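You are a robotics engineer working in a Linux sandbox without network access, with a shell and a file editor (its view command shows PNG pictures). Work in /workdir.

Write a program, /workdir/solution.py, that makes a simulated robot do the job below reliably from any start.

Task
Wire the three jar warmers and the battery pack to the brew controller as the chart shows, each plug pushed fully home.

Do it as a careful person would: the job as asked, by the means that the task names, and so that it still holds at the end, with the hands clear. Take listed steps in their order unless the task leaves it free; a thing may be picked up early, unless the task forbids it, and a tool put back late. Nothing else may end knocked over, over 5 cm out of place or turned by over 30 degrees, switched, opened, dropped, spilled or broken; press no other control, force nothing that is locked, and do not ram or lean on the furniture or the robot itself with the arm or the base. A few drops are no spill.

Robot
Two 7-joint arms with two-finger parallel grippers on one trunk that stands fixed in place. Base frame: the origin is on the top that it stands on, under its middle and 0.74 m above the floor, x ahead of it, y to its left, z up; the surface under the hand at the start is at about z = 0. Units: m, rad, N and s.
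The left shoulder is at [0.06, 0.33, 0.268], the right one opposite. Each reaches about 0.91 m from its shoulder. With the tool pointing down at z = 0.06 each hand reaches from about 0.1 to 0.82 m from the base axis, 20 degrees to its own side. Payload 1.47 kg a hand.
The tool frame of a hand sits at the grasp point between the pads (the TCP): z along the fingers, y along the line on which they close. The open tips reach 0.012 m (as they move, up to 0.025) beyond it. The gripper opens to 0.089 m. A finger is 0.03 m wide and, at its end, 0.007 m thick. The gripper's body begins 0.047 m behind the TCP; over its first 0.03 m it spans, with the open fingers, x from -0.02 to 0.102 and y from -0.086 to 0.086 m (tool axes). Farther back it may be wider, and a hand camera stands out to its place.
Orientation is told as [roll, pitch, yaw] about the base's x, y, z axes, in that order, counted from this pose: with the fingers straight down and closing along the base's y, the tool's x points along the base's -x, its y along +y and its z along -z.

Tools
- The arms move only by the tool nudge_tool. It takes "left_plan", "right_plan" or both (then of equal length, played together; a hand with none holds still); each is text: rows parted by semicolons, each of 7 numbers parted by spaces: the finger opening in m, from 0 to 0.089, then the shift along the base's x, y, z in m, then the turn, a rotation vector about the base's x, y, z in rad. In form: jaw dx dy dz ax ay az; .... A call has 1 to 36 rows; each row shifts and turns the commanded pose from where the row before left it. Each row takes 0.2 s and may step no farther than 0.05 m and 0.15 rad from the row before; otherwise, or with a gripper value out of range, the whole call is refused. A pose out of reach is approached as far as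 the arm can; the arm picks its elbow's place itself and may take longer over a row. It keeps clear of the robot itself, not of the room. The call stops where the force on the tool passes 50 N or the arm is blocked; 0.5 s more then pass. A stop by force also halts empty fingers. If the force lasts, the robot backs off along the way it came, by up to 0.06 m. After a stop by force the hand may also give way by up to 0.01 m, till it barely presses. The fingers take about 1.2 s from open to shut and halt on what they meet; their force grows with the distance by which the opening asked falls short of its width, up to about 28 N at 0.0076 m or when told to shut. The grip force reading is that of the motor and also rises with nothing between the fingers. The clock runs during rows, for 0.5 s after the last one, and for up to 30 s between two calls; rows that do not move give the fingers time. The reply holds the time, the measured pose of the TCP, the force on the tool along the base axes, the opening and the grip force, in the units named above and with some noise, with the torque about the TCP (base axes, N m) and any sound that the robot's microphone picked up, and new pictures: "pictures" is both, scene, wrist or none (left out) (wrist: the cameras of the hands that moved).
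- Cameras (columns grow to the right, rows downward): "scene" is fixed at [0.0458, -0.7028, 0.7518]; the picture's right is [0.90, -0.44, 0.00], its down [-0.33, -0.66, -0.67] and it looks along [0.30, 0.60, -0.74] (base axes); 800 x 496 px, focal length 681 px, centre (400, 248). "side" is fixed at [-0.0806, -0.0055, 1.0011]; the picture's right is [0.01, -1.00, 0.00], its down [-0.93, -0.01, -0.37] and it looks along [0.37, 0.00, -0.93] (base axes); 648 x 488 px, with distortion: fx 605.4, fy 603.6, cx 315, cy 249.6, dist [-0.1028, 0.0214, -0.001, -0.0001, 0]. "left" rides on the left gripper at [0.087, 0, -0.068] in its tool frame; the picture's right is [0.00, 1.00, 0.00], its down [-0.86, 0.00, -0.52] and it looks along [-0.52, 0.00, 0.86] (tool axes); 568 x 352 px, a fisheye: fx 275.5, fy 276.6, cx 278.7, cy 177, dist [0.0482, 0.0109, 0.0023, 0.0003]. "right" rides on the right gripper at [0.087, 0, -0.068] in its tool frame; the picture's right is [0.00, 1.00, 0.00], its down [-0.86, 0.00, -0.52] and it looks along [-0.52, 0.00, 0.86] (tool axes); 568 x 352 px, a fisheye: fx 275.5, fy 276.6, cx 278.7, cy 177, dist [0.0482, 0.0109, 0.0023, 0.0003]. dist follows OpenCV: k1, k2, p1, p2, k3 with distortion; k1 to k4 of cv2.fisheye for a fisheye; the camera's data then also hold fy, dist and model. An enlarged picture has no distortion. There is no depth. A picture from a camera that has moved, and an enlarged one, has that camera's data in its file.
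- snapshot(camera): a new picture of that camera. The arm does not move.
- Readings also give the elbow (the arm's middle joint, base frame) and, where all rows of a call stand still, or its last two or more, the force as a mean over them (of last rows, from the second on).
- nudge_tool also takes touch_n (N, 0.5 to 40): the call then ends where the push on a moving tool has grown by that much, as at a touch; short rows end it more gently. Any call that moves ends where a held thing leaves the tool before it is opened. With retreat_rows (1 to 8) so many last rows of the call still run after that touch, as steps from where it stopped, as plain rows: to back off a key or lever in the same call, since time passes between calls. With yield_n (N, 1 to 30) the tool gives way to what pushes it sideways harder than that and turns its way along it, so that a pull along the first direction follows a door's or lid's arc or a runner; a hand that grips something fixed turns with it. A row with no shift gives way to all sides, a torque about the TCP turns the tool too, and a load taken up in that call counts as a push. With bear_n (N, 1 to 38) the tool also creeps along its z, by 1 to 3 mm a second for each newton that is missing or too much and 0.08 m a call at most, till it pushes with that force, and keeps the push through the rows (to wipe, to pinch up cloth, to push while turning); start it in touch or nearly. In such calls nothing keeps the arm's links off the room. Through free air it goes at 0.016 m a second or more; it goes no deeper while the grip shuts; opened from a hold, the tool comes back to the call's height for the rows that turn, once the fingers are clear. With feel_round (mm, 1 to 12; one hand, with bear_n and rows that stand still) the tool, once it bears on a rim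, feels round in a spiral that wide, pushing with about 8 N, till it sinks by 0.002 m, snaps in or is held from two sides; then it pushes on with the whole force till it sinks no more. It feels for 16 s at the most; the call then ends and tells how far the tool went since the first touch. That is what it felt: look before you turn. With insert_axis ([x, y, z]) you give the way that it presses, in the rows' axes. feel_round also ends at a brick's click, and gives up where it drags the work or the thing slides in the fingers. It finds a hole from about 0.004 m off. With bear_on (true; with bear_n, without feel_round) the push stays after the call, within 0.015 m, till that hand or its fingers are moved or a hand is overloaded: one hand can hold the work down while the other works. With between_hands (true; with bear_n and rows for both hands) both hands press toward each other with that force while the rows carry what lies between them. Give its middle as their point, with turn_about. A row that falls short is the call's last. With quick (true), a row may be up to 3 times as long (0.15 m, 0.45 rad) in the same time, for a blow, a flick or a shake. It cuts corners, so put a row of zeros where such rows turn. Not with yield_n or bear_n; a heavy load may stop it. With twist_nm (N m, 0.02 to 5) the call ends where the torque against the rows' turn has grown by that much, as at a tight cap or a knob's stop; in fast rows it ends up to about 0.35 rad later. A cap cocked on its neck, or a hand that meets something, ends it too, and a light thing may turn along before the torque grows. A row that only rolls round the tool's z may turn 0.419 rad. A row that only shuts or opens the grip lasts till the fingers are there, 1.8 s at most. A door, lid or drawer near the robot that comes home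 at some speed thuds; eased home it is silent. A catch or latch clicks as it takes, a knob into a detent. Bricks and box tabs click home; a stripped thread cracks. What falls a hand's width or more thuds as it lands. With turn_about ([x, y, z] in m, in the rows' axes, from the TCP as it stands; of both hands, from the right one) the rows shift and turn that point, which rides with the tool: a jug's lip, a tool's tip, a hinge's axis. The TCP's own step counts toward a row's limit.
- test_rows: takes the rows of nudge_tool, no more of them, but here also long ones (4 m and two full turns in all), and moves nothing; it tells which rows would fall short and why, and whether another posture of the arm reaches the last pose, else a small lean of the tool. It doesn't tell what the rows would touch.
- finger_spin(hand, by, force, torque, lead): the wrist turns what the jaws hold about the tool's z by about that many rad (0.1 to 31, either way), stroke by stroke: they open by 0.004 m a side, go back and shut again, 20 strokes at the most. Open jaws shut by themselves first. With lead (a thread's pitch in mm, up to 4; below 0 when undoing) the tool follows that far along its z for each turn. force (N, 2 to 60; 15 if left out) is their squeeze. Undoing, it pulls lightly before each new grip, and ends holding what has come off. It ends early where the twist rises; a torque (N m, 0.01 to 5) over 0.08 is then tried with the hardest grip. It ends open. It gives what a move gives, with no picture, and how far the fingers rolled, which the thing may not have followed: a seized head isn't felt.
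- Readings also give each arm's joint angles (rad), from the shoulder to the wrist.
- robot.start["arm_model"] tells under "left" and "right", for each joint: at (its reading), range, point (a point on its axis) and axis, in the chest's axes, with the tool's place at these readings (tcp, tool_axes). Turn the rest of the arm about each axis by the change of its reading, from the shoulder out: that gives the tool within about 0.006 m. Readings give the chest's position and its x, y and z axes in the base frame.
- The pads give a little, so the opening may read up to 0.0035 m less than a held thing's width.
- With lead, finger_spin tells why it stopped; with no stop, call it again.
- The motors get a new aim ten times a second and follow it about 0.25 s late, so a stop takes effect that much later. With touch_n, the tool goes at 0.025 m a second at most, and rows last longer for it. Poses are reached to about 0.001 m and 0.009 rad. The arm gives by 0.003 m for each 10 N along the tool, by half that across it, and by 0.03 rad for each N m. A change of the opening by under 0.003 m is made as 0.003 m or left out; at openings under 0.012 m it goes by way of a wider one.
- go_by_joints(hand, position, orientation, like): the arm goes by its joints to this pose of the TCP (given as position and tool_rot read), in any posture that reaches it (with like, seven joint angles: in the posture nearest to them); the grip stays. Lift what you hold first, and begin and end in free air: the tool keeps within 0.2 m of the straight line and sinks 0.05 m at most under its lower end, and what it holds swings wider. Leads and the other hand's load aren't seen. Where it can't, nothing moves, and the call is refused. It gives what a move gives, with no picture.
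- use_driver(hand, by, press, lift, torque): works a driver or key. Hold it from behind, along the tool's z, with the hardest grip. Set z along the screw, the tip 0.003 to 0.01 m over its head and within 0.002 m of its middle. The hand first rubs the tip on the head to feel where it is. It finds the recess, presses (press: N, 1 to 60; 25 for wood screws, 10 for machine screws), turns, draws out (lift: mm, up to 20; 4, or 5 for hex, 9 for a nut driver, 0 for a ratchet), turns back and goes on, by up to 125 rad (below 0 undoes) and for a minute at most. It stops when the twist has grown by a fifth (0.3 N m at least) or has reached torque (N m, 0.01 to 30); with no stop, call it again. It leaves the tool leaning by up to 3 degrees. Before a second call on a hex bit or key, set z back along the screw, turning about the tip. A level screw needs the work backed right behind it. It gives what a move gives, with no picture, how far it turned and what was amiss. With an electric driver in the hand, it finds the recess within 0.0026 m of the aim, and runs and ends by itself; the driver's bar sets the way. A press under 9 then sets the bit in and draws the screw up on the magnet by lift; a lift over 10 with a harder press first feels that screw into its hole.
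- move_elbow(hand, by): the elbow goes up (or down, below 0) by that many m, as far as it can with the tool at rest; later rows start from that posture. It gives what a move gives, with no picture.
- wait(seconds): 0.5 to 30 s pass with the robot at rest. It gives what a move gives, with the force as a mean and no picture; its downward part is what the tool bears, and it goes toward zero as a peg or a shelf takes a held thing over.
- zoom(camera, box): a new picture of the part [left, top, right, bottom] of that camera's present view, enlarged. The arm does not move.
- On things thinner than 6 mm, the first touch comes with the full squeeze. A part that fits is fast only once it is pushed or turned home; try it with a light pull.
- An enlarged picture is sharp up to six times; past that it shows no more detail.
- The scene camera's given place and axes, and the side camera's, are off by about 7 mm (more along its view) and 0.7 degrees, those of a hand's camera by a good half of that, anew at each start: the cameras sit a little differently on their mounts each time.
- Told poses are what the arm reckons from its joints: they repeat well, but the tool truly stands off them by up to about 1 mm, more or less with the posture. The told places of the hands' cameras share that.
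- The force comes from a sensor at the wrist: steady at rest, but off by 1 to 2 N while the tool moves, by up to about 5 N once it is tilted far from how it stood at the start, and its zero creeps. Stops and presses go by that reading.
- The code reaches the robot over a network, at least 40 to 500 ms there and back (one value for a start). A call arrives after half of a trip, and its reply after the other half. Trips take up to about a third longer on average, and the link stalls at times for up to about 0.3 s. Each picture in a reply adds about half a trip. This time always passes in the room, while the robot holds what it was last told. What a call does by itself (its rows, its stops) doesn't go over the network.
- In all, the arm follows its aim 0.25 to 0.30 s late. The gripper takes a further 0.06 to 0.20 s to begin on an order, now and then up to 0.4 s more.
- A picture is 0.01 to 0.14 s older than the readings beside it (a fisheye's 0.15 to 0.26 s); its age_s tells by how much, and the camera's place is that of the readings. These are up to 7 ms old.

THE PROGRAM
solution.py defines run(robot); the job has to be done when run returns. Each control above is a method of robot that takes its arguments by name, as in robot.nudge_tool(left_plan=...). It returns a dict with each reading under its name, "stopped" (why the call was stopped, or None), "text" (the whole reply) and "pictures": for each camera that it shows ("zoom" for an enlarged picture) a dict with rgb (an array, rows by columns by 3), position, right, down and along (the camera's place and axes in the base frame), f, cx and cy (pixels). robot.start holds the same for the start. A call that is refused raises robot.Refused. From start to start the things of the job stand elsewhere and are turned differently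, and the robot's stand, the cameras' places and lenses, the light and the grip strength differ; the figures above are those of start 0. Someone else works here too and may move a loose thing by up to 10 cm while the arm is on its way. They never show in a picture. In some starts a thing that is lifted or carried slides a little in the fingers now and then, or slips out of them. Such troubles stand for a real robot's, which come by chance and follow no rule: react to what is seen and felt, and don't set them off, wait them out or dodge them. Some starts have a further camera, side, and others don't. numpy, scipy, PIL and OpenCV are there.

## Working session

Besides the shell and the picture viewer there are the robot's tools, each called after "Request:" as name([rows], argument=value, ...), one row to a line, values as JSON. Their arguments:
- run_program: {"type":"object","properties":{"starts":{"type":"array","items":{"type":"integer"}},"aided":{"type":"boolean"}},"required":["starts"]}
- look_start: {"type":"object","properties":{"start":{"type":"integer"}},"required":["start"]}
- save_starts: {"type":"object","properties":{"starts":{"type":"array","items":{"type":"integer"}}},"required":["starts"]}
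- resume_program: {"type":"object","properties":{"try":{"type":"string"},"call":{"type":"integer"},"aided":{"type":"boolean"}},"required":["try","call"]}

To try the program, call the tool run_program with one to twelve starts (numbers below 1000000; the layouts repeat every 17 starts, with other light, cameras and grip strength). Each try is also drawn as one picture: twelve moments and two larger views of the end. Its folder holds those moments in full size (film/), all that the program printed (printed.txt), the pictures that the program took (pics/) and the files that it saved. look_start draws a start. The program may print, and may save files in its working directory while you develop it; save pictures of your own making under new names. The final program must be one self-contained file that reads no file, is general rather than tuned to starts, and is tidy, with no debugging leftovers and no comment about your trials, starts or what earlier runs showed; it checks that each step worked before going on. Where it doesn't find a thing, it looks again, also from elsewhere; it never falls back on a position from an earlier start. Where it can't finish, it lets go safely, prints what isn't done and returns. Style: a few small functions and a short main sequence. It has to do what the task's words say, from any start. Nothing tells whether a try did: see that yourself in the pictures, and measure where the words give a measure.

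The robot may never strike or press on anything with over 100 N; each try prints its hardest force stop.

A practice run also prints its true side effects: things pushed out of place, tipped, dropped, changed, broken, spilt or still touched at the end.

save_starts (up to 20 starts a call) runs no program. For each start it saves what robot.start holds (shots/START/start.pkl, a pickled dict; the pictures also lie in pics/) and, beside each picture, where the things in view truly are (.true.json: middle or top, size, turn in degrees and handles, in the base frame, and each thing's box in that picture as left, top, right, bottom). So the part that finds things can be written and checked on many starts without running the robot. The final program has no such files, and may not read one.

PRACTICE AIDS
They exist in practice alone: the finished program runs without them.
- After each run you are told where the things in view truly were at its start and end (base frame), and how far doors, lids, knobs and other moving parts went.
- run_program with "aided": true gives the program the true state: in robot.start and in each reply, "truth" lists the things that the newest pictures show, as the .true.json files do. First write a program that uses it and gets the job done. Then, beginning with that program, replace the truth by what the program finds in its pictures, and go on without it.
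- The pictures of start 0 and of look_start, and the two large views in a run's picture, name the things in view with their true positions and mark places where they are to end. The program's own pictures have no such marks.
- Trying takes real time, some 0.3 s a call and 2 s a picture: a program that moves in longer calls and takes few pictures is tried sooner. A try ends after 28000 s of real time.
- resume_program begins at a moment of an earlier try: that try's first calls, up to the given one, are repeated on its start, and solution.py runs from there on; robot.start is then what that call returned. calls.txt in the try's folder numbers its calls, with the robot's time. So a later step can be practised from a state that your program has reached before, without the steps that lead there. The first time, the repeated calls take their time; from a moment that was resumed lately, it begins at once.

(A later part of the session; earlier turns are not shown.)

```bash
cd /workdir && ls && wc -l src/*
```

```text
__pycache__
dev
old
pics
runs
shots
solution.py
src
start0
  225 src/a_core.py
  111 src/b_calib.py
  112 src/c_devices.py
   64 src/d_chart.py
  122 src/e_plugs.py
   40 src/f_survey.py
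  166 src/g_room.py
   88 src/h_pick.py
  121 src/i_hang.py
  260 src/j_plug.py
   82 src/z_main.py
 1391 total
```

```bash
cd /workdir && cat src/a_core.py src/g_room.py
```

```text
"""Wire the jar warmers and the battery pack to the brew controller as the chart shows."""
import functools
from dataclasses import dataclass

import cv2
import numpy as np
from scipy.ndimage import binary_fill_holes, map_coordinates, median_filter
from scipy.optimize import least_squares
from scipy.spatial.distance import cdist
from scipy.spatial.transform import Rotation

UP = np.array([0.0, 0.0, 1.0])
TOOL_DOWN = np.diag([-1.0, 1.0, -1.0])
SHOULDER = np.array([0.06, 0.33, 0.268])
CAMERA_IN_TOOL = np.array([0.087, 0.0, -0.068])
CAMERA_PITCH = 0.545          # angle between the fingers and the hand camera's axis
OPEN = 0.089
ELBOW_UP = [0.1, -0.7, 0, 2.3, 0, 1.55, -1.45]        # the usual posture, with the wrist free to turn either way
WRIST_OVER = [0.3, 0.1, 0.6, 2.75, -2.7, -0.2, 1.6]   # the posture for reaching down close to the shoulder


class Trouble(Exception):
    """A step did not work."""


class Stuck(Exception):
    """The job cannot be finished."""


def unit(v):
    return v / np.linalg.norm(v, axis=-1, keepdims=True)


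def turn(vector):
    return Rotation.from_rotvec(vector).as_matrix()


def heading(angle):
    return np.array([np.cos(angle), np.sin(angle), 0.0])


def wrap(angle):
    return (angle + np.pi) % (2 * np.pi) - np.pi


def attitude(angles):
    """Tool axes for [roll, pitch, yaw]."""
    return Rotation.from_euler("xyz", angles).as_matrix() @ TOOL_DOWN


# ---------------------------------------------------------------- cameras

class View:
    """A picture with its camera model, corrected by the camera's mount (turn, shift) and colour gain."""

    def __init__(self, picture, mount=np.zeros(6), gain=np.ones(3)):
        self.picture = picture
        self.rgb = np.float32(picture["rgb"] * gain)
        told = np.column_stack([picture["right"], picture["down"], picture["along"]])
        told = Rotation.from_matrix(told).as_matrix()
        self.axes = told @ turn(mount[:3])
        self.origin = np.asarray(picture["position"]) + told @ mount[3:]
        self.focal = np.array([picture["f"], picture.get("fy", picture["f"])])
        self.centre = np.array([picture["cx"], picture["cy"]]) - 0.5
        self.fisheye = picture["dist"] if picture.get("model") == "fisheye" else None

    def _stretch(self, angle):
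        return 1 + sum(k * angle ** (2 * i + 2) for i, k in enumerate(self.fisheye))

    def pixels(self, points):
        local = (np.asarray(points) - self.origin) @ self.axes
        if self.fisheye is None:
            flat = local[..., :2] / np.maximum(local[..., 2:], 1e-4)
        else:
            radius = np.linalg.norm(local[..., :2], axis=-1, keepdims=True) + 1e-12
            angle = np.arctan2(radius, local[..., 2:])
            flat = local[..., :2] / radius * angle * self._stretch(angle)
        return flat * self.focal + self.centre

    def rays(self, pixels):
        flat = (np.asarray(pixels, float) - self.centre) / self.focal
        depth = np.ones_like(flat[..., :1])
        if self.fisheye is not None:
            radius = angle = np.linalg.norm(flat, axis=-1, keepdims=True) + 1e-12
            for _ in range(8):
                angle = radius / self._stretch(angle)
            flat, depth = flat / radius * np.sin(angle), np.cos(angle)
        return unit(np.concatenate([flat, depth], -1)) @ self.axes.T

    def sample(self, points):
        """The colours at which a grid of points appears; black outside the picture."""
        at = np.clip(self.pixels(points), -9, 9999).astype(np.float32)
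        return cv2.remap(self.rgb, at[..., 0], at[..., 1], cv2.INTER_LINEAR)


# ---------------------------------------------------------------- arms

class Hand:
    """One arm, with its last readings and the plug that it holds (in the tool frame)."""

    def __init__(self, robot, name):
        self.robot, self.name = robot, name
        self.side = 1 if name == "left" else -1
        self.mount, self.gain = np.zeros(6), np.ones(3)
        self.lens = View(robot.start["pictures"][name])
        self.angles, self.held, self.other = np.zeros(3), None, None
        self.read(robot.start)
        self.jaw = min(self.width, OPEN)

    def read(self, reply):
        self.position = np.array(reply[self.name + "_position"])
        self.angles = self.angles + wrap(np.array(reply[self.name + "_tool_rot"]) - self.angles)
        self.width = reply[self.name + "_gripper_width"]
        self.load = np.array([reply[self.name + "_contact_force"], reply[self.name + "_wrist_torque"]])

    def go(self, position=None, angles=None, jaw=None, **options):
        return move([(self, position, angles, jaw)], **options)

    def fits(self, held):
        return abs(self.width - BODY[held.colour][held.quarters()]) < 0.003

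    def grip(self, held):
        """Shut the fingers on a plug that is to sit in them as `held`."""
        self.go(jaw=0)
        if not self.fits(held):
            raise Trouble(f"the {self.name} hand missed a {held.colour} plug")
        self.held = held

    def release(self, gap):
        self.held = None
        self.go(jaw=min(self.width + gap, OPEN))

    def can_reach(self, *poses):
        """Whether the arm can go through these poses from where it is."""
        rows, path = [], [(self.position, self.angles), *poses]
        for start, end in zip(path, path[1:]):
            rows += rows_between(start, end, self.jaw, 4 + int(abs(end[1] - start[1]).max() * 2), eased=False)
        return "short" not in self.robot.test_rows(**{self.name + "_plan": "; ".join(rows)})["text"]

    def unfold(self, position, angles, like):
        """Go to a pose by the joints, in the posture nearest to `like`."""
        try:
            reply = self.robot.go_by_joints(hand=self.name, position=position.tolist(), orientation=angles.tolist(), like=like)
        except self.robot.Refused as refusal:
            raise Trouble(f"the {self.name} arm cannot unfold ({refusal})") from None
        self.angles = angles
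        self.read(reply)

    def rest(self):
        self.unfold(*waiting(self), ELBOW_UP)

    def look(self, point=None, field=0.62):
        """An enlarged picture round a point, field rad to each side."""
        axes = attitude(self.angles)
        right, down, along = (axes @ turn([0, -CAMERA_PITCH, 0]) @ turn(UP * np.pi / 2)).T
        lens = View(self.lens.picture | dict(position=self.position + axes @ CAMERA_IN_TOOL, right=right, down=down,
                                             along=along), self.mount)
        height, width = lens.rgb.shape[:2]
        half = min(field * lens.focal[0], height / 2)
        x, y = np.clip(lens.centre if point is None else lens.pixels(point), half, [width - half, height - half])
        box = [int(x - half), int(y - half), int(x + half), int(y + half)]
        return View(self.robot.zoom(camera=self.name, box=box)["pictures"]["zoom"], self.mount, self.gain)


def waiting(hand):
    return np.array([0.33, 0.4 * hand.side, 0.36]), UP * hand.side * np.pi / 2


def pose_for(held, plug):
    """The tool pose at which a plug that sits in the tool as `held` stands as `plug`."""
    axes = plug.axes @ held.axes.T
    return plug.front - axes @ held.front, Rotation.from_matrix(axes @ TOOL_DOWN).as_euler("xyz")


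def wrist(hand, pose):
    """Where the wrist is for a pose, from the shoulder, mirrored to the left side."""
    return (pose[0] - 0.25 * attitude(pose[1])[:, 2]) * [1, hand.side, 1] - SHOULDER


def rows_between(start, end, jaw, count, eased=True):
    """Rows from one pose to another, easing in and out so that a hanging plug stays still."""
    share = np.linspace(0, 1, count + 1)
    if eased and count > 3:
        share = share - np.sin(2 * np.pi * share) / (2 * np.pi)
    places, angles = (a + np.outer(share, b - a) for a, b in zip(start, end))
    turns = Rotation.from_euler("xyz", angles)
    rows = np.hstack([np.diff(places, axis=0), (turns[1:] * turns[:-1].inv()).as_rotvec()])
    return [" ".join(f"{v:.5f}" for v in (jaw, *row)) for row in rows]


def move(goals, seconds=0.0, **options):
    """Take hands together to their goals (hand, position, angles, jaw); None keeps a value."""
    goals = [(hand, hand.position if p is None else np.array(p, float),
              hand.angles if a is None else np.array(a, float), hand.jaw if j is None else j)
             for hand, p, a, j in goals]
    hands = goals[0][0], goals[0][0].other
    need = max(max(np.linalg.norm(p - hand.position) / 0.024, abs(a - hand.angles).sum() / 0.07)
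               for hand, p, a, _ in goals)
    count = int(np.ceil(max(need, seconds / 0.2, 1)))
    plans = {hand.name + "_plan": rows_between((hand.position, hand.angles), (p, a), j, count, eased=not options)
             for hand, p, a, j in goals}
    for first in range(0, count, 36):
        reply = hands[0].robot.nudge_tool(
            **{key: "; ".join(rows[first:first + 36]) for key, rows in plans.items()}, **options)
        if reply["stopped"]:
            break
    for hand, _, a, j in goals:
        hand.angles, hand.jaw = (hand.angles + a) / 2, j
    for hand in hands:
        hand.read(reply)
    for hand in hands:
        if hand.held and not hand.fits(hand.held):
            hand.held = None
            raise Trouble(f"a plug slipped out of the {hand.name} hand")
    for hand, p, a, _ in goals:
        if not options and max(np.linalg.norm(hand.position - p), 0.1 * abs(hand.angles - a).max()) > 0.01:
            raise Trouble(f"the {hand.name} hand fell short of its goal ({reply['stopped']})")
    return reply


def camera_over(eye, target, yaw):
    """The tool pose that puts the hand camera at eye, tipped toward target in the plane of that yaw."""
    sight = np.asarray(target, float) - eye
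    angles = np.array([0, CAMERA_PITCH - np.arctan2(sight @ heading(yaw), -sight[2]), yaw])
    return eye - attitude(angles) @ CAMERA_IN_TOOL, angles


# ---------------------------------------------------------------- room for the hand

TIP = np.array([0.015, 0, 0.025])     # a corner of the nearly shut fingers in the tool frame
LEAN = 0.73                           # between the fingers and a plug that is held for plugging in
HULL = np.array([(x, y * side, z, radius) for side in (1, -1) for x, y, z, radius in (     # balls that cover the hand
    (-11.5, 11, 21, 3.5), (11.5, 11, 21, 3.5), (-8, 14.5, 9, 7), (8, 14.5, 9, 7), (-8, 14.5, -3, 7), (8, 14.5, -3, 7),
    (0, 20, -22, 15), (0, 46, -40, 14), (4, 27, -75, 30), (0, 15, -120, 40), (0, 0, -180, 45), (0, 0, -250, 55),
    (89, 0, -80, 21), (62, 0, -102, 12), (-40, 0, -100, 20))]) / 1000
ROBOT_POSTS = [(0, 0, 0.055, 0.11), (0.055, 0, 0.035, 0.11), (-0.01, 0, 0.03, 0.22), (-0.055, 0, 0.04, 0.5),
               *((x, y * side, 0.078, 0.4) for side in (1, -1) for x, y in ((0.06, 0.33), (0.025, 0.29)))]


def post(point, radius, top):
    return (*point[:2], radius, top)


def plug_post(socket):
    return post(socket, 0.008, socket[2] + 0.045)


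def fixed_posts(warmers):
    """Upright posts (x, y, radius, top) that cover the robot's feet, the jars and the chart leaning behind them."""
    posts = list(ROBOT_POSTS)
    for warmer in warmers:
        posts.append(post(warmer.spot(0, 72), 0.031, 0.105))
        posts += [post(warmer.spot(right, 172 + 0.45 * top), 0.02, top / 1000 + 0.015)
                  for right in range(-100, 101, 20) for top in range(0, 271, 30)]
    return posts


def case_posts(devices):
    """Posts that cover the devices' cases, with a margin for open fingers."""
    return [post(device.spot(x + right, y + back), 0.006, device.face.height)
            for device in devices for _, x, y, width, depth in device.face.boxes[:1]
            for right in np.linspace(-width, width, 25) / 2 for back in np.linspace(-depth, depth, 7) / 2]


def hull(pose):
    return pose[0] + HULL[:, :3] @ attitude(pose[1]).T


def clearance(pose, posts):
    """How near the hand comes to the posts."""
    balls, posts = hull(pose), np.array(posts)
    beside = np.linalg.norm(balls[:, None, :2] - posts[:, :2], axis=2) - posts[:, 2]
    return (np.hypot(np.maximum(beside, 0), np.maximum(balls[:, 2:] - posts[:, 3], 0)) - HULL[:, 3:]).min()


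def slip_out(hand, pose):
    """Go to a pose, backing out of any cord that holds the fingers; returns what was told on the way."""
    told = ""
    for _ in range(4):
        reply = hand.go(*pose, touch_n=8)
        if not reply["stopped"]:
            return told + reply["text"]
        told += reply["text"] + hand.go(hand.position - attitude(hand.angles)[:, 2] * 0.04, touch_n=20)["text"]
    raise Trouble("a cord holds the fingers")


def withdraw(room, hand):
    """Go to the waiting place by way of a point that leaves room to the posts and the other hand.

    The fingers point straight down if there is room, and rise with little side step, so that cords slip off them."""
    if not hand.other.held:
        hand.go(hand.position + UP * 0.02, hand.angles * UP, seconds=2)
    others, start, end = hull((hand.other.position, hand.other.angles)), (hand.position, hand.angles), waiting(hand)

    def merit(via):
        poses = [[a + (b - a) * share for a, b in zip(*leg)] for leg in ((start, via), (via, end))
                 for share in np.linspace(0.2, 1, 7)]
        gaps = [min(clearance(pose, room.posts) * 2, (cdist(hull(pose), others) - HULL[:, 3] - HULL[:, 3:]).min())
                for pose in poses]
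        return min(*gaps, 0.07) - abs(via[0] - start[0]) @ [0.01, 0.15, 0.02] - max(np.linalg.norm(wrist(hand, via)) - 0.62, 0)

    vias = [(hand.position + [x, y * hand.side, max(z - hand.position[2], 0)], hand.angles)
            for x in (-0.06, -0.02, 0.03) for y in (-0.04, 0, 0.05, 0.1, 0.16) for z in (0.26, 0.34)]
    told = slip_out(hand, max(vias, key=merit))
    if hand.can_reach(end):
        hand.go(*end)
    hand.rest()
    return told


def grip(colour, lean, front, quarters=0):
    """A plug in the tool frame, its tip leaning toward the camera and the fingers on its sides or faces."""
    return Plug(colour, front, turn([0, lean, 0]) @ turn(UP * (quarters - 1) * np.pi / 2))


def plugging_grip(colour, quarters=0):
    """The grip that leaves the front of a plug standing out past the fingertips."""
    return grip(colour, LEAN, TIP * [0.33, 1, 1] + turn([0, LEAN, 0]) @ UP * 0.0106, quarters)


def upright(held, socket, yaw):
    """The tool pose at which a held plug stands home in a socket."""
    angles = np.array([0, -np.arctan2(*held.axes[::2, 2]), yaw])
    return socket - attitude(angles) @ held.front, angles


# ---------------------------------------------------------------- the order of work

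@dataclass(eq=False)
class Wire:
    name: str
    colour: str
    sockets: tuple
    facing: float

    def covers(self, socket):
        """Whether the cord is likely to hang over a socket in the row of the warmers."""
        places = (np.array(self.sockets) - socket) @ heading(self.facing + np.pi / 2)
        return self.colour != "white" and places.min() < 0.02 and places.max() > -0.02


@dataclass
class Step:
    """How one plug goes in: where, by which hand, at which yaw, and whether the fingers are on its faces."""
    socket: np.ndarray
    hand: Hand
    yaw: float
    quarters: int


def planner(hands, wires, posts):
    """A function that ranks the ways to go on after some wires are done: (cost of all the rest, wire, steps)."""

    @functools.cache
    def options(wire, end, hand):
        """For each swing of the hand: its cost to the arm, and the room to fixed things and to each socket's plug."""
        swings = np.radians(np.arange(0, 271, 90) if wire.colour == "white" else np.arange(-40, 91, 5))
        poses = [upright(plugging_grip(wire.colour), wire.sockets[end], wire.facing + hand.side * s) for s in swings]
        wrists = np.array([wrist(hand, pose) for pose in poses])
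        free = swings - np.arctan2(wrists[:, 1], wrists[:, 0])
        stretch = np.linalg.norm(wrists, axis=1)
        costs = (abs(swings) / 2 + 2 * np.maximum(1.1 - free, 0) + 20 * np.maximum(0.65 - free, 0)
                 + 50 * np.maximum(free - 6.1, 0) + 300 * np.maximum(abs(stretch - 0.435) - 0.195, 0))
        rooms = {(other, k): np.array([clearance(pose, [plug_post(socket)]) for pose in poses])
                 for other in wires for k, socket in enumerate(other.sockets)}
        return swings, costs, np.array([clearance(pose, posts) for pose in poses]), rooms

    def best_step(wire, end, hand, plugged, first):
        swings, costs, room, rooms = options(wire, end, hand)
        room = np.min([room] + [rooms[key] for key in plugged], 0)
        costs = costs + 1000 * np.maximum(0.002 - room, 0) + 30 * np.maximum(0.015 - room, 0)
        costs += 99 * ((0.45 < swings) & (swings < 4.5) if first else swings > 4.5)
        swing = swings[costs.argmin()]
        quarters = round(swing / (np.pi / 2)) % 2 if wire.colour == "white" else 0
        return costs.min(), Step(wire.sockets[end], hand, wire.facing + hand.side * swing, quarters)

    @functools.cache
    def ranking(done):
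        plugged, ranked = [(wire, end) for wire in done for end in (0, 1)], []
        for wire in (wire for wire in wires if wire not in done):
            rest = ranking(done | {wire})
            later = rest[0][0] + 3 * (wire.colour == "white") if rest else 0
            later += sum(other.covers(wire.sockets[0]) for other in done) ** 1.5
            for end in (0, 1):
                for first, second in (hands, hands[::-1]):
                    costs, steps = zip(best_step(wire, end, first, plugged, True),
                                       best_step(wire, 1 - end, second, plugged + [(wire, end)], False))
                    ranked.append((sum(costs) + later + 1.5 * end, wire, steps))
        return sorted(ranked, key=lambda option: option[0])

    return ranking
```

```bash
cd /workdir && cat src/h_pick.py src/i_hang.py
```

```text
# ---------------------------------------------------------------- picking a lead up

def pick_pose(hand, plug, tilt):
    """The pose for gripping a lying plug with the hand tilted back over its cord, and the plug in that grip."""
    held = grip(plug.colour, np.pi / 2 - tilt, np.zeros(3))
    held.front = TIP * UP + held.axes @ [0, plug.front[2] - 0.0015 - TIP[0] * abs(np.sin(tilt)), 0.015 * (1 - tilt)]
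    position, angles = pose_for(held, plug)
    stop = np.arctan2(*wrist(hand, (position, angles))[1::-1])
    angles[2] = hand.side * (stop + (hand.side * angles[2] - stop) % (2 * np.pi))
    return (position, angles), held


def finger_room(view, plug):
    """The share of bare table where the fingers come down beside a lying plug."""
    half = BODY[plug.colour][0] / 2
    across, back = np.meshgrid(np.outer([1, -1], np.linspace(0.005, 0.018, 12) + half), np.linspace(-0.036, 0, 24))
    points = plug.front + across[..., None] * plug.axes[:, 0] + back[..., None] * plug.axes[:, 2]
    return np.mean(coloured(view.sample(points), "wood") > 0)


def pick_options(room, hand, colour):
    """The ways for a hand to take a lead that it sees: (merit, hand, plug, tilt). Ways tried before count less."""
    view, posts, options = hand.look(), room.posts + case_posts(room.devices), []
    for plug, uncovered in lying_plugs(view, colour, room.devices):
        for tilt in (0.75, 0.6, 0.45, 0.26, 0.05, -0.15, -0.35):
            pose, _ = pick_pose(hand, plug, tilt)
            gap, stretch = clearance(pose, posts), np.linalg.norm(wrist(hand, pose))
            tried = sum(1 + (tilt == other) for front, other in room.tried if np.linalg.norm(front - plug.front) < 0.015)
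            if gap > 0.002 and stretch < 0.64:
                merit = uncovered + 3 * finger_room(view, plug) + min(gap, 0.03) * 30 + min(tilt, 2.25 - 4 * tilt) - 0.7 * tried
                options.append((merit - 25 * max(0.27 - stretch, 0) - abs(stretch - 0.4), hand, plug, tilt))
    return options


def find_lead(room, colour):
    """The best way to take a lead of a colour: (hand, plug, tilt). The table is searched from several places."""
    for x, y, z in ((0.31, 0.28, 0.45), (0.2, 0.2, 0.4), (0.45, 0.3, 0.4)):
        eyes = [np.array([x, room.middle + y * hand.side, z]) for hand in room.hands]
        move([(hand, *camera_over(eye, eye * [1, 1, 0], hand.side * np.pi / 2), OPEN) for hand, eye in zip(room.hands, eyes)])
        options = [option for hand in room.hands for option in pick_options(room, hand, colour)]
        if options:
            return max(options, key=lambda option: option[0])[1:]
    raise Trouble(f"no {colour} lead was found within reach")


def pick(room, colour):
    """Take a lead by one plug, after a close look, and lift it clear of the table."""
    hand, plug, tilt = find_lead(room, colour)
    room.tried.append((plug.front, tilt))
    hand.other.go(*waiting(hand.other))
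    position, angles = pick_pose(hand, plug, tilt)[0]
    above = position + UP * 0.15, np.array([0, max(tilt, 0), angles[2]])
    cramped = not hand.can_reach(above, (position + UP * 0.07, angles), (position, angles))
    if cramped:
        hand.unfold(above[0] + UP * 0.05, above[1], WRIST_OVER)
    hand.go(*above)
    again = [p for p, _ in lying_plugs(hand.look(plug.front), colour, room.devices)
             if np.linalg.norm(p.front - plug.front) < 0.008]
    if not again:
        raise Trouble("the lead has moved")
    (position, angles), held = pick_pose(hand, again[0], tilt)
    print('PICK', hand.name, colour, position, angles, np.linalg.norm(wrist(hand, (position, angles))).round(3), clearance((position, angles), room.posts).round(3), cramped, (again[0].front-plug.front)*1000)
    angles = hand.angles + wrap(angles - hand.angles)
    hand.go(position + UP * 0.07, angles, BODY[colour][0] + 0.013)
    hand.go(position + UP * 0.016, angles, seconds=1)
    if hand.go(position, angles, seconds=1, touch_n=8)["stopped"]:
        raise Trouble("the fingers met something on the way down")
    hand.grip(held)
    hand.go(position + UP * 0.08, seconds=1.5)
    hand.go([max(position[0], 0.24), position[1], 0.5 - 0.08 * cramped], seconds=4.2)
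    if cramped:
        lay_down(room, hand)
        raise Trouble("a lead lay close to the shoulder and was moved out")
    return hand


def lay_down(room, hand):
    """Lay the lead that hangs from a hand on the table at that hand's side."""
    spot, angles = room.devices[0].spot(20 - 270 * hand.side, 150) * [1, 1, 0], np.array([0, 0.3, hand.side * np.pi / 2])
    hand.go(spot + [0, 0.08 * hand.side, 0.4], angles, seconds=4.2)
    hand.go(spot + [0, 0.08 * hand.side, 0.25], seconds=2)
    hand.go(spot + UP * 0.06, seconds=3)
    hand.go(spot + UP * 0.035, seconds=1, touch_n=6)
    let_go(hand)
    hand.go(spot + UP * 0.28)
    hand.rest()


# ---------------------------------------------------------------- changing the grip

HANG = np.array([0.33, 0, 0.23])      # where a free plug is to hang
LIFT = 0.07                           # takes a hanging plug out of the way, to see what is behind it


def changed(view, before):
    """Above 0 where a view shows something that was not there before; light and shade count for little."""
    pixels = np.dstack(np.meshgrid(*map(np.arange, view.rgb.shape[1::-1]))).astype(np.float32)
    new, old = (np.log(blur(rgb, 0.8) + 20) for rgb in (view.rgb, before.sample(view.origin + view.rays(pixels) * 0.35)))
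    fine_new, fine_old = (grey(image) - blur(grey(image), 4) for image in (new, old))
    shift = peak(cv2.matchTemplate(fine_old[95:-95, 95:-95], fine_new[100:-100, 100:-100], cv2.TM_CCOEFF_NORMED))[1] - 5
    old = cv2.remap(old, pixels + np.float32(shift), None, cv2.INTER_CUBIC)
    old += cv2.resize(median_filter((new - old)[4::8, 4::8], (3, 25, 1)), new.shape[1::-1])
    allowed = 0.08 + 0.7 * np.linalg.norm(np.gradient(old, axis=(0, 1)), axis=0)
    votes = np.clip(2 * (abs(new - old) / allowed).max(-1) - 2, -1, 1)
    votes = cv2.morphologyEx(cv2.GaussianBlur(votes, (0, 0), 1.2, sigmaY=2.5), cv2.MORPH_CLOSE, np.ones((15, 5)))
    return np.where(binary_fill_holes(votes > 0), abs(votes), votes)


def hanging_plug(views, shapes, colour, near):
    """The lowest plug that hangs near a point, with the share of its outline that fits."""
    span = np.arange(-0.07, 0.071, 0.002)
    points = near + np.stack(np.meshgrid(span, span, span), -1).reshape(-1, 3)
    score = -0.03 * points[:, 2]
    for view, shape in zip(views, shapes):
        distance = edge_distance(view, shape)
        for rise in (-0.007, 0.007):
            depth = -map_coordinates(distance, view.pixels(points + UP * rise).T[::-1], order=1)
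            depth *= np.linalg.norm(points - view.origin, axis=1)
            score += (np.minimum(depth, 0.005) - np.maximum(depth - 0.011, 0)) / 2
    guess = Plug(colour, points[score > score.max() - 0.0003].mean(0) - UP * 0.014, TOOL_DOWN @ turn(UP * np.pi / 2))
    return fit_plug(views, shapes, guess, np.array([0.01, 0.01, 0.01, 0.3, 0.3, 10]), (0.003, 0.0012, 0.0005),
                    (0, 0.5, 1) if colour != "white" else np.arange(8) * np.pi / 8)


def holding(hand, point, turned=False):
    """The pose from which the lead's other plug hangs at a point; turned gives that plug most of a quarter turn."""
    angles = np.array([0, 0.52, hand.side * 2.85] if turned else [0, 1.05, hand.side * np.pi / 2])
    plug = hand.held.carried(np.zeros(3), attitude(angles))
    half_bend = np.arccos(plug.axes[2, 2]) / 2
    sag = 0.058 * (heading(angles[2]) * np.sin(half_bend) - UP * np.cos(half_bend)) - UP * 0.279
    return point - plug.along(-0.037) - sag, angles


def hoist(hand):
    """Lift a lead gently by one plug, if the other may lie among the devices."""
    if hand.position[2] < 0.4:
        for pose in ((np.append(hand.position[:2], 0.35), hand.angles), holding(hand, HANG + UP * LIFT)):
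            if hand.go(*pose, touch_n=12)["stopped"]:
                raise Trouble("the lead has caught on something")


def sight_plug(catcher, holder, turned):
    """The plug that hangs below the holder, from two places; what is behind it is seen first."""
    near = HANG + UP * 0.014
    poses = [camera_over(near - heading(yaw) * 0.18 + UP * 0.125, near, yaw)
             for yaw in (-0.6 * catcher.side, 0.2 * catcher.side)]
    holder.go(*holding(holder, HANG + UP * LIFT, turned), seconds=4.2)
    backs, views = [], []
    for pose in poses:
        catcher.go(*pose, OPEN)
        backs.append(catcher.look(near, 0.42))
    holder.go(*holding(holder, HANG, turned), seconds=2)
    holder.go(seconds=5)
    for pose in poses[::-1]:
        catcher.go(*pose)
        views.append(catcher.look(near, 0.42))
    plug, fit = hanging_plug(views, list(map(changed, views, backs[::-1])), holder.held.colour, near)
    note_catch(catcher, plug, fit)
    if fit < 0.5:
        raise Trouble("the hanging plug was not seen clearly")
    return plug


def catch(catcher, quarters):
    """Grip the plug that hangs from the other hand, on its sides (quarters 0) or faces (1), ready for plugging in."""
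    holder, colour = catcher.other, catcher.other.held.colour
    grips = [plugging_grip(colour, q) for q in range(4) if colour != "white" or q % 2 == quarters]
    likely = colour == "white" and not quarters and not ready(holder)
    for turned in (likely, not likely):
        plug = sight_plug(catcher, holder, turned)
        held = min(grips, key=lambda option: abs(pose_for(option, plug)[1][2] - 0.35 * catcher.side))
        position, angles = pose_for(held, plug)
        print('ANGLES', angles)
        if abs(angles[2] - 0.4 * catcher.side) < 1:
            catcher.go(position - heading(angles[2]) * 0.04, angles, 0.045)
            catcher.go(position, angles, seconds=1.2)
            catcher.grip(held)
            note_grip(catcher, 'caught')
            return
    raise Trouble("the hanging plug is turned away")


def on_circle(hand, rise, yaw):
    """The pose in which a hand holds its end of the taut cord on an upright circle: rise 0 at its foot, pi at its top."""
    stages = [0, np.pi / 2, np.pi]
    angles = np.array([0, np.interp(rise, stages, [-LEAN, 0.2, 1.05]), np.interp(rise, stages, [yaw, yaw, hand.side * np.pi / 2])])
    end = HANG + UP * 0.205 + 0.108 * np.array([0, hand.side * np.sin(rise), -np.cos(rise)])
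    return end - hand.held.carried(np.zeros(3), attitude(angles)).along(-0.077), angles


def change_places(rising, yaw):
    """With a plug in each hand, bring the lower hand on top; the other comes down to a yaw."""
    sinking, old_yaw = rising.other, rising.angles[2] * (abs(rising.angles[2]) > 2)
    for rise in np.linspace(0, np.pi, 5):
        goals = [(rising, *on_circle(rising, rise, old_yaw), None), (sinking, *on_circle(sinking, np.pi - rise, yaw), None)]
        if move(goals, touch_n=12)["stopped"]:
            raise Trouble("the cord has caught on a hand")


def let_go(hand):
    """Open the fingers and draw them back: by a little among the devices, wide in free air."""
    if hand.position[2] < 0.15:
        hand.release(0.006)
        hand.go(hand.position + UP * 0.05, seconds=1.2)
    else:
        hand.release(0.037)
        hand.go(hand.position - attitude(hand.angles)[:, 2] * 0.06, seconds=1.5)
```

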